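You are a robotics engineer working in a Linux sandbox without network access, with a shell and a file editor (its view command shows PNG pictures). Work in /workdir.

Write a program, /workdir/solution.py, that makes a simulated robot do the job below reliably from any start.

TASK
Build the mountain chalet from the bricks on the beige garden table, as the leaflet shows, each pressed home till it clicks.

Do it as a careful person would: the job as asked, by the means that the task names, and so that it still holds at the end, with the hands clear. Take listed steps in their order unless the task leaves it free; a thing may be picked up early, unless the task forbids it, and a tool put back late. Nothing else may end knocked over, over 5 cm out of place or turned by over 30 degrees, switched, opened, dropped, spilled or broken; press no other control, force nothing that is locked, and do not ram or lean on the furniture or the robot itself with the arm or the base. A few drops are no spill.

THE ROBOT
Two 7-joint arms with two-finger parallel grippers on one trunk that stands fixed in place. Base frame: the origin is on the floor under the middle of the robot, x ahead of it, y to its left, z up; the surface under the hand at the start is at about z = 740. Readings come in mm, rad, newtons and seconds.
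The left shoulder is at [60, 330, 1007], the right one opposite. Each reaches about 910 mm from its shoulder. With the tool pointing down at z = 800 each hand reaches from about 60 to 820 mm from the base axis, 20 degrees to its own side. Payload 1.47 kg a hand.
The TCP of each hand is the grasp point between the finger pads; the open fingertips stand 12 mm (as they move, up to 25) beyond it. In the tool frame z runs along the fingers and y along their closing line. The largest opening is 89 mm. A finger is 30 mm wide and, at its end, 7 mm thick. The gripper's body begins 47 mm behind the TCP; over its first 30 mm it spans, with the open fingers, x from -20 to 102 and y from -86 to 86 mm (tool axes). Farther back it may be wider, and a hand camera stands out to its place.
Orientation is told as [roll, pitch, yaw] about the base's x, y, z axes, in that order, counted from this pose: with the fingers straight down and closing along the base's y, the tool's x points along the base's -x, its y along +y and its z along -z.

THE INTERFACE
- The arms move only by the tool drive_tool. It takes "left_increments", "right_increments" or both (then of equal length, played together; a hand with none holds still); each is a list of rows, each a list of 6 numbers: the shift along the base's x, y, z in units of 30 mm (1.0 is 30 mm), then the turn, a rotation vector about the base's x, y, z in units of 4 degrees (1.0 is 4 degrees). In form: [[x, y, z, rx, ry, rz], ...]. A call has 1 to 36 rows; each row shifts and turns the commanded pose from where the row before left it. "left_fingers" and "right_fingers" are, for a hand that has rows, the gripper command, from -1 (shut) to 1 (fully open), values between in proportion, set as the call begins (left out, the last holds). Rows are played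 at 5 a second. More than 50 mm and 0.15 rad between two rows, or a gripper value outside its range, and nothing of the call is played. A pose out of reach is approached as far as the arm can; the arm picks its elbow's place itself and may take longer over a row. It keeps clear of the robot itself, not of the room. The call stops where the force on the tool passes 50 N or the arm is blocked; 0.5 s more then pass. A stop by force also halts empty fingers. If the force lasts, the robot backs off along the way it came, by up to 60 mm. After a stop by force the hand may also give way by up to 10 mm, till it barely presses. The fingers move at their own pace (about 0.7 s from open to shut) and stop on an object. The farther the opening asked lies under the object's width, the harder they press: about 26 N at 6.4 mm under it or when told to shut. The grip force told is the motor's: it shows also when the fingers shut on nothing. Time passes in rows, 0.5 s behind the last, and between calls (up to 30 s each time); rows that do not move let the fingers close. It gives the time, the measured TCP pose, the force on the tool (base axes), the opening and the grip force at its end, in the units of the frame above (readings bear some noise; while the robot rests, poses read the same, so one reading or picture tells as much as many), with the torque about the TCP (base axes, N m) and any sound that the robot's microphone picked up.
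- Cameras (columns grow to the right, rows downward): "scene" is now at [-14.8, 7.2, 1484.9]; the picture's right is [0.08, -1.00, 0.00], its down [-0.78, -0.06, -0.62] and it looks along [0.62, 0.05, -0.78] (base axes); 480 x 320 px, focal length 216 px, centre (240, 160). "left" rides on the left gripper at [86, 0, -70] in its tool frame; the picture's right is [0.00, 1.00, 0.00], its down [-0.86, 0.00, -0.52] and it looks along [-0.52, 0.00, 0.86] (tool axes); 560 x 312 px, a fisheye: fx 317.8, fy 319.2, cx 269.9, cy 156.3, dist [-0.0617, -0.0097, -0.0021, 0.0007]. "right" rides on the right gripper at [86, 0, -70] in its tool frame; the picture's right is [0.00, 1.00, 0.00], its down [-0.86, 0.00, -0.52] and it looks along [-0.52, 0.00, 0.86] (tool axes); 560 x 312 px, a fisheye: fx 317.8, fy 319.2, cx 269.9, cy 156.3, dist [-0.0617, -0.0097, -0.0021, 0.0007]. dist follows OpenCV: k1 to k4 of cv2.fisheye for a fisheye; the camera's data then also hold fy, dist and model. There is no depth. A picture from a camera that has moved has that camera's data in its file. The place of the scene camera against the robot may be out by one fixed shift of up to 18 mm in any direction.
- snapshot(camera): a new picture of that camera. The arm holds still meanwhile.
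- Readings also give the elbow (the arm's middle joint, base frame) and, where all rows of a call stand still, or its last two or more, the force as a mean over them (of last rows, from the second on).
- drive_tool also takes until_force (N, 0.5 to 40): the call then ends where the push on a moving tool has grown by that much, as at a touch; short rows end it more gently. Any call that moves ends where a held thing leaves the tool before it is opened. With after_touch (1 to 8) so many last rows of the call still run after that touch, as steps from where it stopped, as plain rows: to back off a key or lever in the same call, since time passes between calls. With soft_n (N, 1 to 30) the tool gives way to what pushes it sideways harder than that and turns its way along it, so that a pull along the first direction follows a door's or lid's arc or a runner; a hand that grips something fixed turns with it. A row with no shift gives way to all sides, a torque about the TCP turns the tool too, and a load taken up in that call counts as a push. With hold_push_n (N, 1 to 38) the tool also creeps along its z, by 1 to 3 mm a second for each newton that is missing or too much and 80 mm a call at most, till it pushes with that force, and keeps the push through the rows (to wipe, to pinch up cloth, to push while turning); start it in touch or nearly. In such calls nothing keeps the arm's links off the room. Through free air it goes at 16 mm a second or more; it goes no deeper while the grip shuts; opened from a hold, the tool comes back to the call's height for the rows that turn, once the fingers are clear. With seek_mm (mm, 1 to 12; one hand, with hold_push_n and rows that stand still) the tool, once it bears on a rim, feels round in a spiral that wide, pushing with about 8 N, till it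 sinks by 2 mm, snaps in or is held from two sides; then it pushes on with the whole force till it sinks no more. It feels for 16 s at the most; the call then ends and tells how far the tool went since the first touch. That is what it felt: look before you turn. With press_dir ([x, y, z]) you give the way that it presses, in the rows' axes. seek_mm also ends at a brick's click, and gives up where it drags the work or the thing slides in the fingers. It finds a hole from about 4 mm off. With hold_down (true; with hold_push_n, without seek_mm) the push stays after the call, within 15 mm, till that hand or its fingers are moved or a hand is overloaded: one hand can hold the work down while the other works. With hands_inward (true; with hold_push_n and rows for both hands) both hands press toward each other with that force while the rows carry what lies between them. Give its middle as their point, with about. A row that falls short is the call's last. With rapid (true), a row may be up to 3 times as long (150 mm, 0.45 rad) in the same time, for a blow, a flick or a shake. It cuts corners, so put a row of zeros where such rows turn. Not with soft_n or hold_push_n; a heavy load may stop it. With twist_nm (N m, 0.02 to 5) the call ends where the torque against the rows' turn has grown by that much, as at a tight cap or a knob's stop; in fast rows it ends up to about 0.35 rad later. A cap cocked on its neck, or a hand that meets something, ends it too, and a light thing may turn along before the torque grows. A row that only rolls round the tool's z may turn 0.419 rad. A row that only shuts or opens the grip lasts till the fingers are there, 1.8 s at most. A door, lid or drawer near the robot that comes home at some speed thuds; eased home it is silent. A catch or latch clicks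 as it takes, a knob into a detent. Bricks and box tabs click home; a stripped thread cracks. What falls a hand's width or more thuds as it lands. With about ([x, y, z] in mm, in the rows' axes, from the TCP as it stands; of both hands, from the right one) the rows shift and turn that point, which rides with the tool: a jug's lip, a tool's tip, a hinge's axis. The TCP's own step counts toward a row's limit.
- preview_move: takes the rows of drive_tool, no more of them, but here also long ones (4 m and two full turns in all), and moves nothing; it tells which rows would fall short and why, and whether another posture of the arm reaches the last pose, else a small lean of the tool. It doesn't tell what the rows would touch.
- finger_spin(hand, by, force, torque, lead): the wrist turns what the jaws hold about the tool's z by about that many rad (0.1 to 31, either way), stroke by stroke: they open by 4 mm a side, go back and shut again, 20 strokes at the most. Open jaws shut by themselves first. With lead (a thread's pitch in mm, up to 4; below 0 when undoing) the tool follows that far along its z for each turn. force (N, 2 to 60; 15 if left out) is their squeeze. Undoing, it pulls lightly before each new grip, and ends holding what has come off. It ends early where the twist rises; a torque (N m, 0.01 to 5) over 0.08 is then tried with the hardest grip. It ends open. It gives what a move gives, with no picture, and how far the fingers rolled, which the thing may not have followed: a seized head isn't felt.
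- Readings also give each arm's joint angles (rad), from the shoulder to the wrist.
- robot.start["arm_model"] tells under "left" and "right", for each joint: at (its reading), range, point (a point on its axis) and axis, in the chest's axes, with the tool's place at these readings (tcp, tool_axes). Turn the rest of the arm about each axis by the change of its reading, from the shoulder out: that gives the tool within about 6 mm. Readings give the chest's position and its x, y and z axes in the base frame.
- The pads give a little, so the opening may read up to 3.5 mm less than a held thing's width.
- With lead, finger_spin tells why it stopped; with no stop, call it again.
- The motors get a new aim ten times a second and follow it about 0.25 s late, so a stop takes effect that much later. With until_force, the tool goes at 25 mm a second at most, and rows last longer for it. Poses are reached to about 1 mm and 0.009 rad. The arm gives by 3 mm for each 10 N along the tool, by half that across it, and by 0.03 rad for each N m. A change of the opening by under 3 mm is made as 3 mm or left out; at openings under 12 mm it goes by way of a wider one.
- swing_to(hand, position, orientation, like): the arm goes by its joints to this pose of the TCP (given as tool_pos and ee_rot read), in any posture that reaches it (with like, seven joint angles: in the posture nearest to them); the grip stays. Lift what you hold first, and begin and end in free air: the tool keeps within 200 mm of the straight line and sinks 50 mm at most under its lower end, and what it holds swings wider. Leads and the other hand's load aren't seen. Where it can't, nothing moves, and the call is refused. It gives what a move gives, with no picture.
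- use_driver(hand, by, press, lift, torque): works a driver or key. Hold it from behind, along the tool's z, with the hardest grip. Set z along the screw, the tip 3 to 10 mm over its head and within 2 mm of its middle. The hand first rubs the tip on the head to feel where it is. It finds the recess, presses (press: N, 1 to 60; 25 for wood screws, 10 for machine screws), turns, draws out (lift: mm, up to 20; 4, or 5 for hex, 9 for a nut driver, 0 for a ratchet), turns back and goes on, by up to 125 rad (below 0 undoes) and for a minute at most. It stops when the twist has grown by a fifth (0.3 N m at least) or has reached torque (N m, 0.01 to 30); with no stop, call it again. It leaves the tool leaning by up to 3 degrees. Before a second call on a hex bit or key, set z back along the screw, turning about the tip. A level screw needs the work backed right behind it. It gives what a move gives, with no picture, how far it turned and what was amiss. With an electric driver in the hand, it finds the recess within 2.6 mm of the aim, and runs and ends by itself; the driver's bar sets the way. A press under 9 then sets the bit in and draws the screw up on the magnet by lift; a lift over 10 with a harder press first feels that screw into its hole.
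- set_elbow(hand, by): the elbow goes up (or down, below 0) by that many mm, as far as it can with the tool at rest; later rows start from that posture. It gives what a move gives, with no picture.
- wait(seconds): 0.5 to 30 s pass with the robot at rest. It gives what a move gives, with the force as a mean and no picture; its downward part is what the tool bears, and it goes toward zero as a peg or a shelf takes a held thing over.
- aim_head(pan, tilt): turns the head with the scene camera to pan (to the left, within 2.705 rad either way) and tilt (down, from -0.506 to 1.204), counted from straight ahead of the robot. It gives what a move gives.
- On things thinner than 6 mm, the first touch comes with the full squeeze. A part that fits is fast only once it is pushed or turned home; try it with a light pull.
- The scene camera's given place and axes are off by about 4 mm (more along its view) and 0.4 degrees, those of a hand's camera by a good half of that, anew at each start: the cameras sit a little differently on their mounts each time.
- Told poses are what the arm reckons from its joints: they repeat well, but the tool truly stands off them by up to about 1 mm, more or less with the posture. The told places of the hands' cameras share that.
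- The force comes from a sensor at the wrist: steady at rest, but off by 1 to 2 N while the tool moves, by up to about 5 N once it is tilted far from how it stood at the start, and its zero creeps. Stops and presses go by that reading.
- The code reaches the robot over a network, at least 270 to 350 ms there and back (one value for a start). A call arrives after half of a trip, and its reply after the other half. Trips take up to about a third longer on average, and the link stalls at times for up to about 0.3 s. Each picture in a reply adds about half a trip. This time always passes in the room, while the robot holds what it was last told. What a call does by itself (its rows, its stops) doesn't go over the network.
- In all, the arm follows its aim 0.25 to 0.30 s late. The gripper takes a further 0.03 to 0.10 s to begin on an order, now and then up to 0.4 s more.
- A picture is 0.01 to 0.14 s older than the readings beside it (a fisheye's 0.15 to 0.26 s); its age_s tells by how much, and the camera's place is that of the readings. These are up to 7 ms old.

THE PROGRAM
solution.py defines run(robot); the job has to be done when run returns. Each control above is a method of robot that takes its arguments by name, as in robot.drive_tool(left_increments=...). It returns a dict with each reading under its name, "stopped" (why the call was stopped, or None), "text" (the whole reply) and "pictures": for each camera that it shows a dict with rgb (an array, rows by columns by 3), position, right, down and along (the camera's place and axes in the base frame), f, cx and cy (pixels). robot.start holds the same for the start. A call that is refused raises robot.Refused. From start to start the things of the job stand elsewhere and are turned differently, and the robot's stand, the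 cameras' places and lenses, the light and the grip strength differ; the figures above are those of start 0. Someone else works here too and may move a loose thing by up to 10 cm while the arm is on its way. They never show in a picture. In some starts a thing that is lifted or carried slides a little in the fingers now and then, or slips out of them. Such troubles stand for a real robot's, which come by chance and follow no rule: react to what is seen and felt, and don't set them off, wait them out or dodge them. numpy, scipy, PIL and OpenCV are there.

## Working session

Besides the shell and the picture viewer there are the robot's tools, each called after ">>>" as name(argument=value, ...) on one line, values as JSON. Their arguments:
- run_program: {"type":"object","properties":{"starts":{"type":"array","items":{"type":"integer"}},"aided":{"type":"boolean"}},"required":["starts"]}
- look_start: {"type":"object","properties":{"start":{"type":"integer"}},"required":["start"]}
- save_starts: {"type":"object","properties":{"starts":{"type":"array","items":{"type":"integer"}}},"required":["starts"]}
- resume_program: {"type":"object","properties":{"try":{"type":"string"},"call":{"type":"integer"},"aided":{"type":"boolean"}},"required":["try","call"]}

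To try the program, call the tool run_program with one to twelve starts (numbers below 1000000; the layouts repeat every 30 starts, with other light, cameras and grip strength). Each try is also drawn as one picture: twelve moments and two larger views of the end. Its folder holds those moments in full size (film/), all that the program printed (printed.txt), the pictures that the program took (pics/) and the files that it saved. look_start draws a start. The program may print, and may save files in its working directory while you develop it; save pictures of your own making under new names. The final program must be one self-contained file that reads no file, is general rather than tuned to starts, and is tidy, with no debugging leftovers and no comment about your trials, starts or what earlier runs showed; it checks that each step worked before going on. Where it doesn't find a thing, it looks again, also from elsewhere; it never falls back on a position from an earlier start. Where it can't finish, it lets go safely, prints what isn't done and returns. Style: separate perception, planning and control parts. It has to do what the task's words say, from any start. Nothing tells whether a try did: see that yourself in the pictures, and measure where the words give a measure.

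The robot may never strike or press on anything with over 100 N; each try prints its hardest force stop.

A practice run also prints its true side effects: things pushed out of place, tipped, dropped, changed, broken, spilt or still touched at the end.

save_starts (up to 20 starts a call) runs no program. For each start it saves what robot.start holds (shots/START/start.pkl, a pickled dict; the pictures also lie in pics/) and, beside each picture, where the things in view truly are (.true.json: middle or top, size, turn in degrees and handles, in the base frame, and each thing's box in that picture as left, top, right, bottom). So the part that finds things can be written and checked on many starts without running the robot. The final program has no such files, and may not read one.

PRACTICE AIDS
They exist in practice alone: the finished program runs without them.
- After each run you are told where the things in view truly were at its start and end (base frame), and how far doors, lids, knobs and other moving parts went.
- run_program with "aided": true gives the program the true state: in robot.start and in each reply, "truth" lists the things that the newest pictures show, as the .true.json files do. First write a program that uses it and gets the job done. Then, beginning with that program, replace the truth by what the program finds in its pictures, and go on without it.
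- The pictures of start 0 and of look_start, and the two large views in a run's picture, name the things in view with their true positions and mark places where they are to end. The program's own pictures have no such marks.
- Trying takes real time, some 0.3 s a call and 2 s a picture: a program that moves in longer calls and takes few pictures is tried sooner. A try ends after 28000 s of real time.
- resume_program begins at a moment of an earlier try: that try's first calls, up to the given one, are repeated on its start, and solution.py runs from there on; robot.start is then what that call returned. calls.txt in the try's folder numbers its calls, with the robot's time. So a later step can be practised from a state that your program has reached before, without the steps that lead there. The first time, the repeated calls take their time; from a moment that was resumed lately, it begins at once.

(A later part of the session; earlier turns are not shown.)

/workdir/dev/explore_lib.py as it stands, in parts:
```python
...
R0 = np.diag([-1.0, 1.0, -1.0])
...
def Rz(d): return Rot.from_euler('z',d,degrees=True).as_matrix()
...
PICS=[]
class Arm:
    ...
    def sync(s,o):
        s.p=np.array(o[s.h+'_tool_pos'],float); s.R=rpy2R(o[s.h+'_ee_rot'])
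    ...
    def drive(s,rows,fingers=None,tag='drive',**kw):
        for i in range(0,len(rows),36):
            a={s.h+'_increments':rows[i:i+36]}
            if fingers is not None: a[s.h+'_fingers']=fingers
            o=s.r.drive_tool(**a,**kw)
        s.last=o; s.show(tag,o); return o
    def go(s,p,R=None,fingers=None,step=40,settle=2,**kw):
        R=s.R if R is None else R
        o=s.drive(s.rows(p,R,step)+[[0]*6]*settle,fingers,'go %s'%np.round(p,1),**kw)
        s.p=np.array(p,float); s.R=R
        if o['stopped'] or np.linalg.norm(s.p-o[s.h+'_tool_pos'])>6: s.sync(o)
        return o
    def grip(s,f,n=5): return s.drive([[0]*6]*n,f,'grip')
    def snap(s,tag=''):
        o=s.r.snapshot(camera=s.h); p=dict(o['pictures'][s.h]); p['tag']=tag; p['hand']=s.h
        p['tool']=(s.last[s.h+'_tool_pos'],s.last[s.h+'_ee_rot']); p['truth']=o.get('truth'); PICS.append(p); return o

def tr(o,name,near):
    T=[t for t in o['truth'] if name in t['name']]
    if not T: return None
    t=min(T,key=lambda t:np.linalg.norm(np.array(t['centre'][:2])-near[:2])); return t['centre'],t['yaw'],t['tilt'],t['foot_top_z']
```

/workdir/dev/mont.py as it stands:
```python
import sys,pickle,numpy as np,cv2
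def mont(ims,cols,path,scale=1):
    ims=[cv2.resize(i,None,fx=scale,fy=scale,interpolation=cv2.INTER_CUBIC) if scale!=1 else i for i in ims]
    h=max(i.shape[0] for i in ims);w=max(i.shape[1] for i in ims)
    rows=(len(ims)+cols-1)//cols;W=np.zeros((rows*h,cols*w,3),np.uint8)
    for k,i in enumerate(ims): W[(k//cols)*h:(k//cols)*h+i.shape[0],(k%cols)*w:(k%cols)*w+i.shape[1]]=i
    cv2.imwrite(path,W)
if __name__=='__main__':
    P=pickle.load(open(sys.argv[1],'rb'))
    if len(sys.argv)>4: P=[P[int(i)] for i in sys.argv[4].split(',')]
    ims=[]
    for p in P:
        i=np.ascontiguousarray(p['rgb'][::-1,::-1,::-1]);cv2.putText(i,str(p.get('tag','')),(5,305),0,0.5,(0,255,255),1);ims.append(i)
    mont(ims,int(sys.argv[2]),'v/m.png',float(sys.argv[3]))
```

```bash
cd /workdir; cat runs/008_start0/printed.txt | cut -c1-140 | head -66
```

```text
---- 0 0
r go [ 611.9 -110.   785. ] [612.6, -109.9, 785.2] [-0.004, 0.0, -1.449] F [0.3, 0.1, -0.4] T [-0.01, 0.04, 0.01] op 47.5 25.9 t 19.0 
r drive [612.4, -109.8, 781.3] [-0.005, 0.0, -1.449] F [0.1, -0.2, -0.4] T [0.02, 0.03, 0.0] op 47.5 25.9 t 21.3 ['stopped in row 7 (righ']
r drive [611.8, -109.9, 786.1] [-0.004, 0.0, -1.449] F [-0.3, 0.4, -0.5] T [-0.06, -0.05, 0.0] op 47.5 25.7 t 22.4 
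([605.0, -111.0, 745.0], 97.0, 0, [740.0, 751.0])
---- 0.6 0
r go [ 611.9 -109.4  785. ] [612.4, -109.5, 784.4] [-0.004, 0.0, -1.449] F [-0.2, 0.3, 0.3] T [-0.04, -0.02, 0.01] op 47.5 25.9 t 23.6 
r drive [613.1, -109.6, 780.9] [-0.004, 0.0, -1.449] F [0.0, 0.2, 0.1] T [-0.01, -0.06, 0.0] op 47.5 25.5 t 25.7 ['stopped in row 6 (righ']
r drive [611.8, -109.4, 785.1] [-0.005, 0.0, -1.449] F [-0.1, 0.1, -0.3] T [-0.01, -0.02, 0.01] op 47.5 26.4 t 26.8 
([604.0, -111.0, 749.0], 97.0, 0, [744.0, 755.0])
---- 1.2 0
r go [ 611.8 -108.8  785. ] [611.9, -108.4, 785.0] [-0.004, 0.0, -1.449] F [0.2, 0.1, -0.6] T [-0.02, 0.04, 0.0] op 47.5 26.3 t 28.1 
r drive [612.6, -108.9, 780.9] [-0.004, 0.0, -1.449] F [-0.1, 0.0, 0.0] T [0.01, -0.06, 0.0] op 47.5 25.7 t 30.2 ['stopped in row 6 (righ']
r drive [612.2, -108.5, 784.6] [-0.005, 0.0, -1.449] F [0.3, 0.2, -0.4] T [-0.03, 0.04, 0.0] op 47.5 25.9 t 31.3 
([604.0, -110.0, 749.0], 97.0, 0, [744.0, 754.0])
---- 1.8 0
r go [ 611.7 -108.2  785. ] [612.4, -108.5, 784.6] [-0.004, 0.0, -1.449] F [-0.2, 0.4, -0.5] T [-0.06, -0.02, 0.0] op 47.5 26.0 t 32.5 
r drive [612.5, -108.8, 781.0] [-0.004, 0.0, -1.449] F [-0.6, 0.1, 0.0] T [-0.02, -0.08, -0.01] op 47.5 26.3 t 34.9 ['stopped in row 8 (righ
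r drive [611.6, -109.0, 784.9] [-0.005, 0.0, -1.449] F [-0.3, 0.1, -0.6] T [-0.01, -0.04, 0.0] op 47.5 25.6 t 36.0 
([604.0, -110.0, 749.0], 97.0, 0, [744.0, 755.0])
---- 2.5 0
r go [ 611.6 -107.5  785. ] [611.8, -106.9, 785.1] [-0.004, 0.0, -1.449] F [-0.2, 0.2, -0.7] T [-0.03, -0.03, 0.0] op 47.5 26.3 t 37.3 
r drive [612.5, -107.3, 780.7] [-0.004, 0.0, -1.449] F [-0.1, 0.2, -0.3] T [-0.01, -0.06, -0.01] op 47.5 26.3 t 39.4 ['stopped in row 6 (rig
r drive [612.0, -107.4, 784.5] [-0.005, 0.0, -1.449] F [0.0, 0.1, -0.5] T [-0.01, 0.0, 0.0] op 47.5 25.7 t 40.5 
([604.0, -108.0, 749.0], 97.0, 0, [744.0, 754.0])
---- -0.6 0
r go [ 612.  -110.6  785. ] [611.7, -110.5, 785.4] [-0.004, 0.0, -1.449] F [-0.3, 0.4, -0.7] T [-0.06, -0.04, 0.0] op 47.5 25.7 t 41.8 
r drive [612.2, -110.3, 780.6] [-0.004, 0.0, -1.449] F [0.1, 0.1, 0.0] T [0.02, -0.03, 0.0] op 47.5 26.0 t 43.9 ['stopped in row 6 (righ']
r drive [611.9, -110.6, 784.5] [-0.005, 0.0, -1.449] F [-0.3, 0.3, -0.6] T [-0.04, -0.04, 0.0] op 47.5 25.2 t 44.9 
([604.0, -111.0, 749.0], 97.0, 0, [744.0, 755.0])
---- -1.2 0
r go [ 612.1 -111.2  785. ] [612.1, -110.5, 784.5] [-0.004, 0.0, -1.449] F [-0.1, 0.0, -0.8] T [0.0, -0.02, 0.0] op 47.5 26.2 t 46.2 
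r drive [612.5, -110.6, 780.6] [-0.004, 0.0, -1.449] F [0.0, 0.3, -0.2] T [-0.01, -0.05, 0.0] op 47.5 25.8 t 48.7 ['stopped in row 8 (righ']
r drive [612.2, -110.5, 784.7] [-0.005, 0.0, -1.449] F [-0.5, 0.0, -0.4] T [0.0, -0.08, 0.0] op 47.5 25.3 t 49.7 
([604.0, -112.0, 749.0], 97.0, 0, [744.0, 755.0])
---- -1.8 0
r go [ 612.2 -111.8  785. ] [612.7, -112.7, 785.2] [-0.004, 0.0, -1.449] F [-0.2, 0.0, -0.7] T [0.01, -0.03, 0.0] op 47.5 25.8 t 51.0 
r drive [612.5, -112.5, 780.7] [-0.004, 0.0, -1.449] F [-0.1, 0.2, 0.0] T [0.0, -0.07, 0.0] op 47.5 25.8 t 53.2 ['stopped in row 7 (righ']
r drive [612.0, -112.5, 785.0] [-0.004, 0.0, -1.449] F [-0.2, 0.1, -0.8] T [-0.01, -0.02, 0.0] op 47.5 25.9 t 54.3 
([604.0, -113.0, 749.0], 97.0, 0, [744.0, 755.0])
---- -2.5 0
r go [ 612.2 -112.5  785. ] [612.0, -112.4, 784.9] [-0.004, 0.0, -1.449] F [-0.2, 0.1, -0.7] T [-0.01, -0.02, 0.0] op 47.5 25.3 t 55.6 
r drive [612.7, -112.1, 780.9] [-0.004, 0.0, -1.449] F [0.3, 0.0, 0.0] T [-0.02, 0.04, 0.01] op 47.5 25.6 t 57.8 ['stopped in row 7 (righ']
r drive [612.3, -112.0, 785.0] [-0.004, 0.0, -1.449] F [-0.1, 0.1, -0.8] T [-0.01, -0.02, 0.0] op 47.5 26.2 t 59.0 
([604.0, -113.0, 749.0], 97.0, 0, [744.0, 755.0])
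---- 0 0.6
r go [ 612.5 -110.   785. ] [612.2, -110.0, 784.6] [-0.004, 0.0, -1.449] F [0.0, 0.0, -0.7] T [0.0, -0.01, 0.0] op 47.5 25.6 t 60.3 
r drive [612.7, -109.7, 780.7] [-0.004, 0.0, -1.449] F [-0.4, -0.2, 0.1] T [0.0, -0.09, 0.0] op 47.5 26.3 t 62.5 ['stopped in row 7 (righ']
r drive [612.1, -109.9, 785.0] [-0.005, 0.0, -1.449] F [-0.1, -0.1, -0.8] T [0.02, -0.01, 0.0] op 47.5 25.9 t 63.6 
([604.0, -111.0, 749.0], 97.0, 0, [744.0, 755.0])
---- 0 1.2
r go [ 613.1 -109.9  785. ] [613.3, -110.6, 784.5] [-0.004, 0.0, -1.449] F [-0.1, 0.0, -0.3] T [0.01, -0.02, 0.01] op 47.5 26.1 t 64.9 
r drive [614.1, -110.7, 780.6] [-0.004, 0.0, -1.449] F [-0.1, 0.2, 0.2] T [-0.01, -0.06, 0.0] op 47.5 25.9 t 67.2 ['stopped in row 7 (righ']
r drive [613.6, -110.7, 784.8] [-0.005, 0.0, -1.449] F [-0.1, 0.0, -0.9] T [-0.01, -0.02, 0.0] op 47.5 25.3 t 68.2 
([606.0, -112.0, 749.0], 97.0, 0, [744.0, 755.0])
---- 0 1.8
r go [ 613.7 -109.8  785. ] [613.7, -109.4, 784.3] [-0.004, 0.0, -1.449] F [0.0, 0.1, -0.6] T [-0.02, 0.0, 0.01] op 47.5 25.6 t 69.5 
r drive [614.3, -109.8, 780.7] [-0.004, 0.0, -1.449] F [-0.4, 0.0, 0.0] T [-0.02, -0.01, 0.02] op 47.5 25.8 t 71.9 ['stopped in row 7 (righ'
r drive [613.4, -109.8, 784.5] [-0.005, 0.0, -1.449] F [-0.5, 0.0, -0.5] T [-0.01, -0.09, 0.01] op 47.5 25.8 t 72.9 
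([605.0, -111.0, 749.0], 97.0, 0, [744.0, 754.0])
---- 0 2.5
r go [ 614.4 -109.7  785. ] [614.6, -109.7, 784.4] [-0.004, 0.0, -1.449] F [-0.3, 0.2, -0.6] T [-0.03, -0.05, 0.0] op 47.5 25.5 t 74.2 
r drive [615.3, -109.2, 780.8] [-0.004, 0.0, -1.449] F [-0.6, 0.0, 0.0] T [-0.01, -0.09, 0.01] op 47.5 25.9 t 76.7 ['stopped in row 8 (righ'
r drive [614.7, -109.5, 784.8] [-0.005, 0.0, -1.449] F [-0.2, 0.2, -0.8] T [-0.03, -0.02, 0.01] op 47.5 25.9 t 77.8 
([607.0, -110.0, 749.0], 97.0, 0, [744.0, 755.0])
---- 0 -0.6
```

```bash
cd /workdir; cat dev/explore_lib.py > solution.py; cat >> solution.py <<'EOF'
def run(robot):
    A=Arm(robot,'right')
    u=np.array([np.cos(np.radians(97)),np.sin(np.radians(97))]); v=np.array([u[1],-u[0]]); C=np.array([604,-111.])+8*v
    A.p=np.array([*C,795.]);A.R=Rz(-83)@R0
    A.show=lambda *a:0
    for du,dv in [(8,0),(5,0),(4,0),(-4,0),(0,4),(0,-4),(3,0),(-3,0),(0,3),(0,-3),(2.2,0),(-2.2,0),(0,2.2),(0,-2.2),(1.5,0),(-1.5,0),(0,1.5),(0,-1.5),(1,0),(-1,0),(0,1),(0,-1)]:
        A.go([*(C+du*u+dv*v),786],settle=1)
        o=A.drive([[0,0,-1/30,0,0,0]]*12,until_force=3); A.sync(o)
        p=np.array(o['right_tool_pos']); F=o['right_ft_force']
        o=A.drive([[0,0,5/30,0,0,0]]); A.sync(o)
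        pl=tr(o,'plate',C)
        print(du,dv,'touch u %.1f v %.1f z %.1f'%((p[:2]-C)@u,(p[:2]-C)@v,p[2]),F,pl)
        if pl[3][0]>741: break
EOF
```

```text
(no output)
```

>>> resume_program(try="007_start0", call=11, aided=true)

```text
start 0: the program ran to its end; ended at 80 s after 39 calls; force stops 0; side effects: chalet is still touched; picture: runs/009_start0/film.png
truly, at the start (base frame, mm): green base plate middle [604.0, -111.0, 745.0], turned 97.0 degrees; grey two-by-three brick middle [581.0, 401.0, 752.0], turned 31.0 degrees; brown two-by-three brick middle [450.0, 43.0, 752.0], turned -89.0 degrees; grey two-by-three brick middle [525.0, 155.0, 752.0], turned 139.0 degrees; white two-by-three brick middle [555.0, 476.0, 752.0], turned -164.0 degrees; blue two-by-three brick middle [451.0, -311.0, 752.0], turned 43.0 degrees; white two-by-three brick middle [676.0, 196.0, 752.0], turned -126.0 degrees; brown two-by-three brick middle [692.0, 304.0, 752.0], turned 30.0 degrees; brown two-by-three brick middle [441.0, -239.0, 752.0], turned 164.0 degrees; red two-by-three sloped brick middle [725.0, -265.0, 752.0], turned 173.0 degrees; red two-by-three sloped brick middle [628.0, 330.0, 752.0], turned -166.0 degrees; yellow two-by-three brick middle [456.0, -146.0, 752.0], turned 154.0 degrees; red two-by-three sloped brick middle [472.0, 289.0, 752.0], turned -69.0 degrees; red two-by-three sloped brick middle [809.0, 322.0, 752.0], turned -143.0 degrees; red two-by-three sloped brick middle [544.0, 51.0, 752.0], turned 79.0 degrees; red two-by-three sloped brick middle [633.0, 109.0, 752.0], turned 158.0 degrees
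truly, at the end (base frame, mm): green base plate middle [606.0, -111.0, 750.0], turned 97.0 degrees; grey two-by-three brick middle [581.0, 401.0, 752.0], turned 31.0 degrees; brown two-by-three brick middle [450.0, 43.0, 752.0], turned -89.0 degrees; grey two-by-three brick middle [525.0, 155.0, 752.0], turned 139.0 degrees; white two-by-three brick middle [555.0, 476.0, 752.0], turned -164.0 degrees; blue two-by-three brick middle [451.0, -311.0, 752.0], turned 43.0 degrees; white two-by-three brick middle [676.0, 196.0, 752.0], turned -126.0 degrees; brown two-by-three brick middle [692.0, 304.0, 752.0], turned 30.0 degrees; brown two-by-three brick middle [614.0, -110.0, 767.0], turned -173.0 degrees; red two-by-three sloped brick middle [725.0, -265.0, 752.0], turned 173.0 degrees; red two-by-three sloped brick middle [628.0, 330.0, 752.0], turned -166.0 degrees; yellow two-by-three brick middle [456.0, -146.0, 752.0], turned 154.0 degrees; red two-by-three sloped brick middle [472.0, 289.0, 752.0], turned -69.0 degrees; red two-by-three sloped brick middle [809.0, 322.0, 752.0], turned -143.0 degrees; red two-by-three sloped brick middle [544.0, 51.0, 752.0], turned 79.0 degrees; red two-by-three sloped brick middle [633.0, 109.0, 752.0], turned 158.0 degrees
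8 0 touch u 8.2 v 0.2 z 781.9 [-0.2, 0.0, 0.6] ([604.0, -111.0, 745.0], 97.0, 0, [740.0, 751.0])
5 0 touch u 4.9 v 0.8 z 781.8 [-0.1, -0.1, 0.3] ([604.0, -111.0, 745.0], 97.0, 0, [740.0, 751.0])
4 0 touch u 3.7 v 0.8 z 781.8 [0.0, 0.2, 0.2] ([605.0, -111.0, 745.0], 97.0, 0, [740.0, 751.0])
-4 0 touch u -3.9 v 0.2 z 781.7 [-0.5, 0.4, 0.4] ([605.0, -111.0, 745.0], 97.0, 0, [740.0, 751.0])
0 4 touch u -0.3 v 4.7 z 781.6 [-0.4, 0.0, 0.5] ([605.0, -111.0, 745.0], 97.0, 0, [740.0, 751.0])
0 -4 touch u -0.2 v -3.4 z 781.8 [-0.5, 0.1, 0.4] ([605.0, -111.0, 745.0], 97.0, 0, [740.0, 751.0])
3 0 touch u 3.8 v 0.8 z 781.6 [-0.6, 0.0, 0.5] ([605.0, -111.0, 745.0], 97.0, 0, [740.0, 751.0])
-3 0 touch u -3.2 v 0.5 z 782.0 [-0.1, 0.1, 0.4] ([605.0, -111.0, 745.0], 97.0, 0, [740.0, 751.0])
0 3 touch u -0.1 v 3.8 z 781.7 [0.1, 0.0, 0.4] ([606.0, -110.0, 745.0], 97.0, 0, [740.0, 751.0])
0 -3 touch u -0.1 v -2.5 z 781.8 [-0.2, -0.1, 0.4] ([606.0, -110.0, 745.0], 97.0, 0, [740.0, 751.0])
2.2 0 touch u 2.8 v 0.8 z 781.5 [-0.4, 0.0, 0.4] ([606.0, -110.0, 745.0], 97.0, 0, [740.0, 751.0])
-2.2 0 touch u -2.5 v 0.6 z 781.8 [-0.5, 0.0, 0.2] ([606.0, -110.0, 745.0], 97.0, 0, [740.0, 751.0])
0 2.2 touch u 0.1 v 2.8 z 780.8 [-0.6, 0.0, 0.2] ([606.0, -111.0, 750.0], 97.0, 0, [745.0, 756.0])
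```

```bash
cd /workdir
cat dev/explore_lib.py > solution.py; cat >> solution.py <<'EOF'
def run(robot):
    A=Arm(robot,'right'); L=Arm(robot,'left')
    L.go([350,600,1017])
    def near(a,ref): return a+180*np.round((ref-a)/180)
    def turn(p,yaw,**k):
        while abs(yaw-A.yaw)>100:
            m=A.yaw+np.sign(yaw-A.yaw)*90; A.go((A.p+p)/2,Rz(m)@R0,settle=0); A.yaw=m
        A.yaw=yaw; return A.go(p,Rz(yaw)@R0,**k)
    A.yaw=0
    C=np.array([604,-111.])
    def put(name,src,tyaw,col,layer,pyaw,side,method,dv=8):
        print('=====',name,col,layer,method)
        turn(np.array([*src,850]),tyaw,fingers=0.4); A.snap('pre')
        A.go([*src,770.6],step=20); A.grip(-1); A.snap('grip')
        A.go([*src,850],step=20)
        z=777.3+19.2*layer
        turn(np.array([*C,z+50]),pyaw); o=A.snap('over')
        pl=tr(o,'plate',C); c=np.array(pl[0][:2]); a=np.radians(pl[1])
        u=np.array([np.cos(a),np.sin(a)]); v=np.array([u[1],-u[0]]); T=c+col*16*u+dv*v
        A.go([*(T+side*3*u),z+34],Rz(near(pl[1],pyaw))@R0); o=A.snap('hover'); print(tr(o,name,T),pl)
        A.go([*(T+side*3*u),z+9],step=8,settle=0)
        A.go([*T,z+8]); A.snap('low')
        if method==0:
            o=A.drive([[0,0,-2/30,0,0,0]]*15,until_force=28)
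        elif method==1:
            o=A.drive([[0,0,-1/30,0,0,0]]*12,until_force=3)
            o=A.drive([[0]*6]*8,hold_push_n=25)
        elif method==2:
            o=A.drive([[0,0,-1/30,0,0,0]]*12,until_force=3)
            for i in range(6):
                o=A.drive([[0,0,-2/30,0,0,0]]*2)
                if 'click' in o['text']: break
        A.drive([[0]*6]*2)
        print(tr(o,name,T),tr(o,'plate',C)); A.snap('pressed')
        o=A.grip(0.3); A.sync(o)
        o=A.go(A.p+[0,0,50],step=20); A.sync(o); o=A.snap('after'); print(tr(o,name,T),tr(o,'plate',C))
    put('brown',(441,-239),-106,0,0,-83,0,0)
    put('blue',(451,-311),-47,2,0,-83,1,1)
    put('yellow',(456,-146),-116,-2,0,-83,-1,2)
    put('red',(725,-265),-187,3,1,-263,0,2)
    put('brown',(450,43),-179,1,1,-83,-1,0)
    put('red',(544,51),-101,-3,1,-263,0,0)
    # drag
    o=A.snap('x'); pl=tr(o,'plate',C); c=np.array(pl[0][:2]); a=np.radians(pl[1]); u=np.array([np.cos(a),np.sin(a)]); v=np.array([u[1],-u[0]])
    turn(np.array([*(c-36*v),860]),-173,fingers=0.1)
    A.go([*(c-36*v),785])
    o=A.drive([[0,0,-1/30,0,0,0]]*20,until_force=4)
    o=A.drive([[-3/30,0,0,0,0,0]]*25,hold_push_n=5); print(tr(o,'plate',C))
    o=A.drive([[0,0,0,0,0,0.5]]*20,hold_push_n=5); print(tr(o,'plate',C)); A.sync(o)
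    A.go(A.p+[0,0,90]);A.snap('end')
    pickle.dump(PICS,open('pics.pkl','wb'))
EOF
```

```text
(no output)
```

>>> run_program(starts=[0], aided=true)

```text
start 0: the program ran to its end; ended at 226 s after 136 calls; force stops 0; side effects: none; picture: runs/010_start0/film.png
truly, at the start (base frame, mm): green base plate middle [604.0, -111.0, 745.0], turned 97.0 degrees; grey two-by-three brick middle [581.0, 401.0, 752.0], turned 31.0 degrees; brown two-by-three brick middle [450.0, 43.0, 752.0], turned -89.0 degrees; grey two-by-three brick middle [525.0, 155.0, 752.0], turned 139.0 degrees; white two-by-three brick middle [555.0, 476.0, 752.0], turned -164.0 degrees; blue two-by-three brick middle [451.0, -311.0, 752.0], turned 43.0 degrees; white two-by-three brick middle [676.0, 196.0, 752.0], turned -126.0 degrees; brown two-by-three brick middle [692.0, 304.0, 752.0], turned 30.0 degrees; brown two-by-three brick middle [441.0, -239.0, 752.0], turned 164.0 degrees; red two-by-three sloped brick middle [725.0, -265.0, 752.0], turned 173.0 degrees; red two-by-three sloped brick middle [628.0, 330.0, 752.0], turned -166.0 degrees; yellow two-by-three brick middle [456.0, -146.0, 752.0], turned 154.0 degrees; red two-by-three sloped brick middle [472.0, 289.0, 752.0], turned -69.0 degrees; red two-by-three sloped brick middle [809.0, 322.0, 752.0], turned -143.0 degrees; red two-by-three sloped brick middle [544.0, 51.0, 752.0], turned 79.0 degrees; red two-by-three sloped brick middle [633.0, 109.0, 752.0], turned 158.0 degrees
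truly, at the end (base frame, mm): green base plate middle [553.0, -93.0, 745.0], turned 112.0 degrees; grey two-by-three brick middle [581.0, 401.0, 752.0], turned 31.0 degrees; brown two-by-three brick middle [557.0, -76.0, 781.0], turned 22.0 degrees; grey two-by-three brick middle [525.0, 155.0, 752.0], turned 139.0 degrees; white two-by-three brick middle [555.0, 476.0, 752.0], turned -164.0 degrees; blue two-by-three brick middle [549.0, -60.0, 758.0], turned 22.0 degrees; white two-by-three brick middle [676.0, 196.0, 752.0], turned -126.0 degrees; brown two-by-three brick middle [692.0, 304.0, 752.0], turned 30.0 degrees; brown two-by-three brick middle [561.0, -90.0, 758.0], turned -158.0 degrees; red two-by-three sloped brick middle [543.0, -45.0, 777.0], turned 112.0 degrees; red two-by-three sloped brick middle [628.0, 330.0, 752.0], turned -166.0 degrees; yellow two-by-three brick middle [573.0, -119.0, 758.0], turned -158.0 degrees; red two-by-three sloped brick middle [472.0, 289.0, 752.0], turned -69.0 degrees; red two-by-three sloped brick middle [809.0, 322.0, 752.0], turned -143.0 degrees; red two-by-three sloped brick middle [642.0, -188.0, 746.0], turned 97.0 degrees; red two-by-three sloped brick middle [633.0, 109.0, 752.0], turned 158.0 degrees
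0] [543.4, 50.6, 849.9] [0.002, 0.002, -1.764] F [-0.1, -0.2, -0.6] T [0.04, -0.02, 0.01] op 47.5 26.1 t 178.4 
r go [574.  -30.  848.2] [572.8, -30.2, 848.7] [0.0, 0.002, 2.95] F [-0.3, -0.4, -0.6] T [0.07, -0.05, 0.01] op 47.5 26.0 t 182.1 
r go [ 604.  -111.   846.5] [602.7, -111.8, 846.4] [0.002, 0.0, 1.695] F [-0.1, -0.2, -0.2] T [0.03, -0.02, 0.01] op 47.5 25.7 t 185.6 
r go [ 634.8 -153.7  830.5] [633.7, -154.5, 830.2] [0.002, 0.0, 1.695] F [-0.4, -0.4, -0.3] T [0.08, -0.06, 0.02] op 47.5 25.7 t 187.8 
([634.0, -156.0, 811.0], -83.0, 0, [799.0, 823.0]) ([621.0, -107.0, 745.0], 97.0, 0, [740.0, 751.0])
r go [ 634.8 -153.7  805.5] [633.7, -154.4, 805.6] [0.002, -0.002, 1.695] F [-0.2, -0.2, 0.1] T [0.04, -0.04, 0.02] op 47.5 25.8 t 190.0 
r go [ 634.8 -153.7  804.5] [633.7, -154.4, 804.5] [0.002, -0.002, 1.695] F [-0.2, -0.4, -0.4] T [0.07, -0.05, 0.02] op 47.5 26.0 t 191.4 
r drive [638.1, -155.9, 795.7] [-0.007, -0.012, 1.697] F [-0.8, 0.1, 0.5] T [-0.03, -0.02, 0.03] op 47.5 25.8 t 195.8 ['stopped in row 15 (rig']
r drive [637.9, -155.9, 795.7] [-0.007, -0.012, 1.697] F [-0.2, 0.1, -0.3] T [0.0, -0.04, 0.01] op 47.5 26.2 t 197.1 
([638.0, -157.0, 779.0], -83.0, 11, [764.0, 793.0]) ([624.0, -106.0, 745.0], 97.0, 0, [740.0, 751.0])
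r grip [638.0, -155.9, 795.8] [-0.007, -0.012, 1.697] F [-0.2, -0.2, -0.3] T [0.04, -0.04, 0.02] op 58.0 0.0 t 199.7 
r go [ 638.  -155.9  845.8] [637.6, -155.9, 844.9] [-0.007, -0.012, 1.697] F [-0.1, -0.4, -0.6] T [0.07, -0.03, 0.01] op 58.0 0.0 t 201.5 
([642.0, -188.0, 746.0], 97.0, 140, [727.0, 766.0]) ([624.0, -106.0, 745.0], 97.0, 0, [740.0, 751.0])
r go [ 588.3 -110.4  860. ] [589.0, -110.0, 860.8] [0.002, 0.002, -3.018] F [0.0, -0.3, -0.2] T [0.05, -0.01, 0.01] op 48.8 0.0 t 206.7 
r go [ 588.3 -110.4  785. ] [588.7, -110.0, 785.6] [0.002, 0.002, -3.018] F [-0.3, -0.1, -0.1] T [0.02, -0.05, 0.02] op 48.8 0.0 t 208.3 
r drive [589.7, -109.5, 773.2] [0.002, 0.002, -3.018] F [-0.7, -0.4, 0.5] T [0.08, -0.06, 0.02] op 48.8 0.2 t 212.5 ['stopped in row 17 (rig']
r drive [515.8, -109.5, 773.0] [0.0, 0.007, -3.019] F [1.9, 0.1, 4.8] T [0.07, -0.01, 0.0] op 49.2 0.9 t 218.4 
([552.0, -105.0, 745.0], 97.0, 0, [740.0, 751.0])
r drive [514.5, -109.7, 773.3] [0.004, 0.004, -2.321] F [0.2, 0.0, 2.5] T [0.11, -0.03, -0.01] op 49.2 0.7 t 223.2 
([554.0, -92.0, 745.0], 112.0, 0, [740.0, 751.0])
r go [ 514.5 -109.7  863.3] [513.9, -110.3, 861.4] [0.004, 0.002, -2.319] F [0.0, -0.4, -0.4] T [0.06, -0.02, 0.01] op 48.8 0.0 t 225.1
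```

```bash
cd /workdir; cat runs/010_start0/printed.txt | cut -c1-200 | grep -v "^r go.*op 6[0-9]"
```

```text
l go [ 350  600 1017] [349.6, 600.6, 1017.0] [0.0, -0.002, 0.002] F [0.1, 0.0, 0.2] T [0.01, 0.02, 0.0] op 88.8 0.1 t 2.9 
===== brown 0 0 0
r go [ 440.4 -191.2  942.2] [439.3, -190.7, 941.1] [-0.007, 0.002, -1.576] F [-0.3, 0.3, 0.1] T [-0.05, -0.05, 0.0] op 88.8 0.0 t 6.6 
r grip [440.1, -238.7, 770.7] [-0.002, 0.002, -1.85] F [-0.1, 0.0, 0.2] T [0.0, -0.01, 0.0] op 47.5 25.5 t 13.3 
r go [ 441 -239  850] [440.5, -237.9, 850.3] [-0.002, 0.002, -1.85] F [-0.1, 0.2, 0.1] T [-0.03, -0.02, 0.0] op 47.5 25.8 t 15.9 
r go [ 604.  -111.   827.3] [603.1, -110.5, 826.6] [-0.005, -0.002, -1.45] F [-0.1, 0.4, -0.5] T [-0.06, -0.02, 0.0] op 47.5 25.6 t 18.4 
r go [ 611.9 -110.   811.3] [611.7, -109.8, 810.5] [-0.005, -0.002, -1.452] F [-0.1, 0.4, 0.0] T [-0.06, -0.02, 0.01] op 47.5 25.7 t 20.4 
([612.0, -111.0, 792.0], -173.0, 0, [780.0, 804.0]) ([604.0, -111.0, 745.0], 97.0, 0, [740.0, 751.0])
r go [ 611.9 -110.   786.3] [611.6, -110.1, 786.1] [-0.005, -0.002, -1.452] F [-0.1, -0.1, -0.2] T [0.01, -0.01, 0.0] op 47.5 25.6 t 22.6 
r go [ 611.9 -110.   785.3] [611.7, -109.9, 785.2] [-0.005, -0.002, -1.452] F [0.1, -0.2, -0.1] T [0.03, 0.01, 0.01] op 47.5 25.9 t 24.1 
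r drive [615.9, -109.1, 773.5] [0.0, 0.002, -1.452] F [-0.5, -0.3, 1.2] T [-0.02, -0.08, -0.01] op 47.5 25.4 t 28.8 ['heard: click', 'stopped in row 15 (rig']
r drive [615.8, -108.6, 773.5] [0.0, 0.002, -1.452] F [-0.2, 0.2, 0.5] T [-0.02, 0.05, 0.01] op 47.5 25.9 t 30.1 
([616.0, -110.0, 758.0], -173.0, 0, [746.0, 770.0]) ([608.0, -111.0, 745.0], 97.0, 0, [740.0, 751.0])
r grip [615.8, -108.7, 773.5] [0.0, 0.002, -1.452] F [-0.3, 0.0, 0.1] T [0.01, -0.04, 0.01] op 57.5 0.1 t 32.7 
r go [ 615.8 -108.7  823.5] [615.9, -108.7, 823.4] [0.0, 0.002, -1.452] F [-0.1, -0.1, 0.1] T [0.02, 0.0, 0.0] op 57.5 0.0 t 34.5 
([616.0, -109.0, 758.0], -173.0, 0, [746.0, 770.0]) ([608.0, -110.0, 745.0], 97.0, 0, [740.0, 751.0])
===== blue 2 0 1
r grip [451.1, -310.9, 770.6] [-0.003, -0.003, -0.824] F [-0.1, 0.2, 0.1] T [-0.03, -0.02, 0.0] op 47.5 25.9 t 42.4 
r go [ 451 -311  850] [451.5, -310.9, 849.8] [-0.003, -0.003, -0.824] F [0.0, 0.3, -0.2] T [-0.05, 0.0, 0.0] op 47.5 25.5 t 45.0 
r go [ 604.  -111.   827.3] [604.0, -110.5, 826.9] [0.0, 0.002, -1.446] F [-0.3, -0.1, -0.2] T [0.02, -0.03, 0.0] op 47.5 25.5 t 47.8 
r go [611.7 -74.3 811.3] [611.7, -74.1, 811.0] [0.0, 0.002, -1.446] F [-0.5, 0.2, 0.1] T [-0.02, -0.07, 0.0] op 47.5 25.0 t 50.0 
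([612.0, -75.0, 792.0], 7.0, 0, [781.0, 804.0]) ([608.0, -110.0, 745.0], 97.0, 0, [740.0, 751.0])
r go [611.7 -74.3 786.3] [611.5, -73.5, 786.4] [0.0, 0.002, -1.446] F [0.0, 0.1, -0.5] T [-0.01, 0.0, 0.01] op 47.5 25.6 t 52.2 
r go [612.  -77.3 785.3] [612.4, -77.3, 785.9] [0.0, 0.002, -1.446] F [-0.3, -0.1, -0.3] T [0.02, -0.04, 0.0] op 47.5 25.3 t 53.7 
r drive [613.2, -77.3, 781.0] [0.0, 0.0, -1.446] F [-0.7, -0.1, 0.4] T [0.0, -0.07, 0.0] op 47.5 25.8 t 56.7 ['stopped in row 8 (righ']
r drive [615.8, -76.1, 777.9] [0.009, 0.005, -1.445] F [-5.0, -2.2, 23.2] T [-0.03, 0.24, 0.03] op 47.5 25.5 t 59.1 
r drive [615.9, -76.1, 777.8] [0.007, 0.005, -1.445] F [-5.4, -2.2, 23.5] T [-0.03, 0.27, 0.0] op 47.5 25.4 t 60.4 
([616.0, -77.0, 762.0], 7.0, 0, [750.0, 774.0]) ([611.0, -109.0, 745.0], 97.0, 0, [740.0, 751.0])
r grip [616.6, -75.9, 777.3] [0.005, 0.005, -1.445] F [-0.3, 0.1, -0.3] T [-0.02, -0.05, 0.0] op 57.5 0.0 t 63.5 
r go [616.6 -75.9 827.3] [612.3, -77.1, 811.4] [-0.003, -0.003, -1.445] F [-0.1, 0.0, -0.4] T [0.0, -0.02, 0.0] op 57.5 0.0 t 65.4 
([617.0, -76.0, 762.0], 7.0, 0, [750.0, 773.0]) ([613.0, -109.0, 745.0], 97.0, 0, [740.0, 751.0])
===== yellow -2 0 2
r grip [455.4, -146.2, 771.0] [-0.002, 0.003, -2.024] F [-0.7, 0.1, -0.3] T [-0.02, -0.08, 0.01] op 47.5 25.8 t 72.9 
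r go [ 456 -146  850] [455.5, -146.3, 850.0] [-0.002, 0.003, -2.024] F [0.0, -0.4, -0.6] T [0.06, 0.0, 0.02] op 47.5 25.9 t 75.5 
r go [ 604.  -111.   827.3] [604.1, -111.5, 827.6] [0.0, 0.002, -1.455] F [-0.2, -0.2, -0.3] T [0.03, -0.02, 0.01] op 47.5 25.9 t 77.8 
r go [ 625.2 -142.8  811.3] [625.2, -142.5, 811.7] [0.003, 0.002, -1.449] F [-0.1, 0.0, -0.3] T [0.0, -0.02, 0.01] op 47.5 26.4 t 80.0 
([625.0, -142.0, 793.0], -173.0, 0, [781.0, 804.0]) ([613.0, -109.0, 745.0], 97.0, 0, [740.0, 751.0])
r go [ 625.2 -142.8  786.3] [624.7, -142.9, 786.7] [0.003, 0.002, -1.45] F [0.1, 0.1, -0.1] T [-0.01, 0.01, 0.01] op 47.5 25.4 t 82.2 
r go [ 624.8 -139.8  785.3] [624.6, -139.7, 786.2] [0.003, 0.002, -1.449] F [0.1, 0.0, -0.3] T [0.0, 0.02, 0.01] op 47.5 25.6 t 83.7 
r drive [625.1, -139.6, 780.8] [0.003, 0.002, -1.45] F [0.0, -0.1, 0.3] T [0.02, -0.02, 0.01] op 47.5 25.8 t 86.8 ['stopped in row 9 (righ']
r drive [625.7, -139.5, 780.5] [0.007, 0.004, -1.449] F [-0.6, -0.5, 5.8] T [-0.02, 0.06, 0.02] op 47.5 25.9 t 88.0 
r drive [626.4, -139.1, 780.3] [0.007, 0.004, -1.449] F [-3.8, -1.1, 12.6] T [-0.05, 0.13, 0.02] op 47.5 26.0 t 89.3 
r drive [626.9, -138.9, 780.0] [0.009, 0.004, -1.449] F [-5.2, -1.6, 17.0] T [-0.06, 0.14, 0.02] op 47.5 26.0 t 90.6 
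r drive [627.4, -139.0, 777.3] [0.009, 0.005, -1.449] F [-4.1, -0.7, 18.1] T [-0.05, 0.15, 0.02] op 47.5 25.9 t 91.9 ['heard: click']
r drive [627.4, -139.0, 777.3] [0.009, 0.005, -1.449] F [-3.8, -0.5, 17.6] T [-0.08, 0.14, 0.04] op 47.5 25.7 t 93.1 
([628.0, -139.0, 758.0], -173.0, 0, [746.0, 770.0]) ([616.0, -108.0, 745.0], 97.0, 0, [740.0, 751.0])
r grip [627.7, -138.8, 776.8] [0.009, 0.005, -1.449] F [-0.2, 0.2, 0.0] T [-0.02, -0.03, 0.01] op 57.5 0.1 t 96.2 
r go [ 627.7 -138.8  826.8] [624.4, -139.7, 814.6] [0.0, 0.005, -1.449] F [-0.1, -0.2, -0.2] T [0.03, -0.03, 0.01] op 57.5 0.0 t 98.0 
([628.0, -138.0, 758.0], -173.0, 0, [746.0, 770.0]) ([616.0, -108.0, 745.0], 97.0, 0, [740.0, 751.0])
===== red 3 1 2
r go [ 674.7 -202.4  832.3] [675.4, -202.9, 833.0] [0.005, -0.006, -3.025] F [-0.5, 0.3, -0.1] T [-0.04, -0.09, 0.02] op 57.5 0.1 t 102.2 
r grip [725.9, -265.2, 771.6] [0.004, -0.003, 3.014] F [-0.4, 0.0, -0.1] T [0.0, -0.07, 0.01] op 47.5 26.0 t 109.3 
r go [ 725 -265  850] [725.5, -265.7, 850.8] [0.004, -0.003, 3.014] F [0.1, -0.2, -0.2] T [0.03, 0.0, 0.01] op 47.5 25.7 t 111.9 
r go [ 604.  -111.   846.5] [604.1, -111.8, 846.9] [0.004, -0.005, 1.693] F [0.2, 0.2, -0.1] T [-0.02, 0.02, 0.01] op 47.5 25.9 t 115.6 
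r go [618.1 -59.4 830.5] [617.9, -59.9, 831.0] [0.005, -0.007, 1.693] F [-0.2, 0.0, -0.2] T [0.0, -0.03, 0.01] op 47.5 25.4 t 117.8 
([618.0, -59.0, 811.0], 97.0, 0, [800.0, 823.0]) ([616.0, -108.0, 745.0], 97.0, 0, [740.0, 751.0])
r go [618.1 -59.4 805.5] [618.3, -60.6, 806.6] [0.005, -0.005, 1.693] F [-0.1, 0.2, -0.2] T [-0.03, -0.02, 0.01] op 47.5 25.9 t 120.0 
r go [618.1 -59.4 804.5] [618.3, -60.5, 805.6] [0.005, -0.005, 1.693] F [-0.2, 0.0, -0.3] T [0.0, -0.04, 0.01] op 47.5 26.1 t 121.4 
r drive [618.3, -60.0, 803.8] [0.005, -0.005, 1.693] F [0.2, 0.3, 0.2] T [-0.01, 0.01, 0.01] op 47.5 26.2 t 123.7 ['stopped in row 5 (righ']
r drive [619.1, -59.5, 803.1] [0.004, -0.007, 1.693] F [0.2, 1.2, 4.3] T [-0.02, 0.01, 0.0] op 47.5 26.4 t 125.1 
r drive [618.9, -59.6, 800.3] [0.002, -0.007, 1.693] F [-1.4, 0.8, 6.7] T [-0.05, 0.01, -0.02] op 47.5 26.2 t 126.4 
r drive [619.3, -59.6, 800.1] [0.003, -0.005, 1.693] F [-3.6, 0.1, 12.1] T [-0.08, 0.17, -0.03] op 47.5 25.7 t 127.6 
r drive [619.6, -59.4, 797.7] [0.002, -0.002, 1.691] F [-4.5, 0.4, 14.6] T [-0.22, 0.21, -0.05] op 47.5 25.6 t 128.9 
r drive [620.1, -59.1, 796.5] [-0.002, -0.003, 1.691] F [-5.0, -0.3, 19.1] T [-0.1, 0.12, -0.06] op 47.5 26.2 t 130.2 ['heard: click']
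r drive [620.1, -59.1, 796.5] [-0.004, -0.003, 1.691] F [-4.0, 0.0, 18.7] T [-0.12, 0.18, -0.07] op 47.5 26.2 t 131.4 
([620.0, -58.0, 777.0], 97.0, 2, [765.0, 789.0]) ([618.0, -108.0, 745.0], 97.0, 0, [740.0, 751.0])
r grip [620.3, -59.1, 796.3] [-0.004, -0.003, 1.691] F [-0.2, 0.2, 0.0] T [-0.04, -0.04, 0.01] op 57.5 0.0 t 134.5 
r go [620.3 -59.1 846.3] [618.3, -60.5, 833.7] [0.005, -0.005, 1.691] F [-0.1, 0.0, -0.4] T [0.0, -0.03, 0.01] op 57.5 0.2 t 136.3 
([620.0, -58.0, 777.0], 97.0, 2, [765.0, 790.0]) ([618.0, -108.0, 745.0], 97.0, 0, [740.0, 751.0])
===== brown 1 1 0
r grip [450.9, 43.7, 771.8] [-0.002, 0.004, -3.124] F [0.0, 0.3, 0.2] T [-0.04, 0.0, 0.01] op 47.5 26.0 t 145.6 
r go [450  43 850] [450.6, 43.6, 851.0] [-0.002, 0.004, -3.124] F [0.1, 0.0, -0.4] T [0.0, 0.01, 0.0] op 47.5 25.5 t 148.2 
r go [ 604.  -111.   846.5] [604.7, -110.3, 848.0] [0.002, 0.007, -1.45] F [-0.2, -0.3, -0.5] T [0.04, -0.03, 0.01] op 47.5 25.9 t 152.3 
r go [624.4 -94.1 830.5] [624.7, -93.1, 831.7] [-0.002, 0.005, -1.448] F [0.0, -0.1, -0.2] T [0.02, -0.01, 0.01] op 47.5 25.9 t 154.3 
([625.0, -95.0, 812.0], 7.0, 0, [800.0, 824.0]) ([618.0, -108.0, 745.0], 97.0, 0, [740.0, 751.0])
r go [624.4 -94.1 805.5] [625.1, -93.8, 806.8] [-0.002, 0.005, -1.45] F [-0.1, -0.1, -0.5] T [0.01, -0.03, 0.01] op 47.5 25.4 t 156.5 
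r go [624.  -91.1 804.5] [624.5, -90.3, 806.5] [-0.002, 0.005, -1.448] F [-0.2, -0.1, -0.4] T [0.02, -0.04, 0.01] op 47.5 25.7 t 158.0 
r drive [628.1, -89.1, 796.7] [0.005, 0.009, -1.449] F [-0.4, -0.2, 0.5] T [0.01, -0.01, 0.01] op 47.5 26.4 t 162.6 ['heard: click', 'stopped in row 15 (rig']
r drive [628.9, -89.5, 796.7] [0.007, 0.009, -1.449] F [-0.3, -0.1, 0.0] T [0.02, -0.06, 0.01] op 47.5 25.8 t 163.9 
([629.0, -91.0, 781.0], 7.0, 0, [770.0, 793.0]) ([621.0, -107.0, 745.0], 97.0, 0, [740.0, 751.0])
r grip [628.9, -89.5, 796.7] [0.005, 0.009, -1.449] F [-0.5, 0.0, -0.3] T [0.0, -0.07, 0.01] op 57.5 0.0 t 166.5 
r go [628.9 -89.5 846.7] [628.9, -89.2, 846.4] [0.005, 0.009, -1.449] F [-0.5, 0.0, -0.2] T [0.01, -0.09, 0.01] op 57.5 0.0 t 168.3 
([629.0, -92.0, 781.0], 7.0, 1, [769.0, 793.0]) ([621.0, -107.0, 745.0], 97.0, 0, [740.0, 751.0])
===== red -3 1 0
r grip [543.9, 50.6, 771.3] [0.002, 0.002, -1.764] F [0.0, -0.3, 0.0] T [0.05, 0.01, 0.02] op 47.5 25.6 t 175.8 
r go [544  51 850] [543.4, 50.6, 849.9] [0.002, 0.002, -1.764] F [-0.1, -0.2, -0.6] T [0.04, -0.02, 0.01] op 47.5 26.1 t 178.4 
r go [574.  -30.  848.2] [572.8, -30.2, 848.7] [0.0, 0.002, 2.95] F [-0.3, -0.4, -0.6] T [0.07, -0.05, 0.01] op 47.5 26.0 t 182.1 
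r go [ 604.  -111.   846.5] [602.7, -111.8, 846.4] [0.002, 0.0, 1.695] F [-0.1, -0.2, -0.2] T [0.03, -0.02, 0.01] op 47.5 25.7 t 185.6 
r go [ 634.8 -153.7  830.5] [633.7, -154.5, 830.2] [0.002, 0.0, 1.695] F [-0.4, -0.4, -0.3] T [0.08, -0.06, 0.02] op 47.5 25.7 t 187.8 
([634.0, -156.0, 811.0], -83.0, 0, [799.0, 823.0]) ([621.0, -107.0, 745.0], 97.0, 0, [740.0, 751.0])
r go [ 634.8 -153.7  805.5] [633.7, -154.4, 805.6] [0.002, -0.002, 1.695] F [-0.2, -0.2, 0.1] T [0.04, -0.04, 0.02] op 47.5 25.8 t 190.0 
r go [ 634.8 -153.7  804.5] [633.7, -154.4, 804.5] [0.002, -0.002, 1.695] F [-0.2, -0.4, -0.4] T [0.07, -0.05, 0.02] op 47.5 26.0 t 191.4 
r drive [638.1, -155.9, 795.7] [-0.007, -0.012, 1.697] F [-0.8, 0.1, 0.5] T [-0.03, -0.02, 0.03] op 47.5 25.8 t 195.8 ['stopped in row 15 (rig']
r drive [637.9, -155.9, 795.7] [-0.007, -0.012, 1.697] F [-0.2, 0.1, -0.3] T [0.0, -0.04, 0.01] op 47.5 26.2 t 197.1 
([638.0, -157.0, 779.0], -83.0, 11, [764.0, 793.0]) ([624.0, -106.0, 745.0], 97.0, 0, [740.0, 751.0])
r grip [638.0, -155.9, 795.8] [-0.007, -0.012, 1.697] F [-0.2, -0.2, -0.3] T [0.04, -0.04, 0.02] op 58.0 0.0 t 199.7 
r go [ 638.  -155.9  845.8] [637.6, -155.9, 844.9] [-0.007, -0.012, 1.697] F [-0.1, -0.4, -0.6] T [0.07, -0.03, 0.01] op 58.0 0.0 t 201.5 
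([642.0, -188.0, 746.0], 97.0, 140, [727.0, 766.0]) ([624.0, -106.0, 745.0], 97.0, 0, [740.0, 751.0])
r go [ 588.3 -110.4  860. ] [589.0, -110.0, 860.8] [0.002, 0.002, -3.018] F [0.0, -0.3, -0.2] T [0.05, -0.01, 0.01] op 48.8 0.0 t 206.7 
r go [ 588.3 -110.4  785. ] [588.7, -110.0, 785.6] [0.002, 0.002, -3.018] F [-0.3, -0.1, -0.1] T [0.02, -0.05, 0.02] op 48.8 0.0 t 208.3 
r drive [589.7, -109.5, 773.2] [0.002, 0.002, -3.018] F [-0.7, -0.4, 0.5] T [0.08, -0.06, 0.02] op 48.8 0.2 t 212.5 ['stopped in row 17 (rig']
r drive [515.8, -109.5, 773.0] [0.0, 0.007, -3.019] F [1.9, 0.1, 4.8] T [0.07, -0.01, 0.0] op 49.2 0.9 t 218.4 
([552.0, -105.0, 745.0], 97.0, 0, [740.0, 751.0])
r drive [514.5, -109.7, 773.3] [0.004, 0.004, -2.321] F [0.2, 0.0, 2.5] T [0.11, -0.03, -0.01] op 49.2 0.7 t 223.2 
([554.0, -92.0, 745.0], 112.0, 0, [740.0, 751.0])
r go [ 514.5 -109.7  863.3] [513.9, -110.3, 861.4] [0.004, 0.002, -2.319] F [0.0, -0.4, -0.4] T [0.06, -0.02, 0.01] op 48.8 0.0 t 225.1 
```

```bash
cd /workdir
python3 - <<'EOF'
import pickle
P=pickle.load(open('runs/010_start0/pics.pkl','rb'))
print([(i,p['tag']) for i,p in enumerate(P)])
EOF
python3 dev/mont.py runs/010_start0/pics.pkl 3 1.15 10,11,13,21,24,25,31,38,39
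```

```text
[(0, 'pre'), (1, 'grip'), (2, 'over'), (3, 'hover'), (4, 'low'), (5, 'pressed'), (6, 'after'), (7, 'pre'), (8, 'grip'), (9, 'over'), (10, 'hover'), (11, 'low'), (12, 'pressed'), (13, 'after'), (14, 'pre'), (15, 'grip'), (16, 'over'), (17, 'hover'), (18, 'low'), (19, 'pressed'), (20, 'after'), (21, 'pre'), (22, 'grip'), (23, 'over'), (24, 'hover'), (25, 'low'), (26, 'pressed'), (27, 'after'), (28, 'pre'), (29, 'grip'), (30, 'over'), (31, 'hover'), (32, 'low'), (33, 'pressed'), (34, 'after'), (35, 'pre'), (36, 'grip'), (37, 'over'), (38, 'hover'), (39, 'low'), (40, 'pressed'), (41, 'after'), (42, 'x'), (43, 'end')]
```

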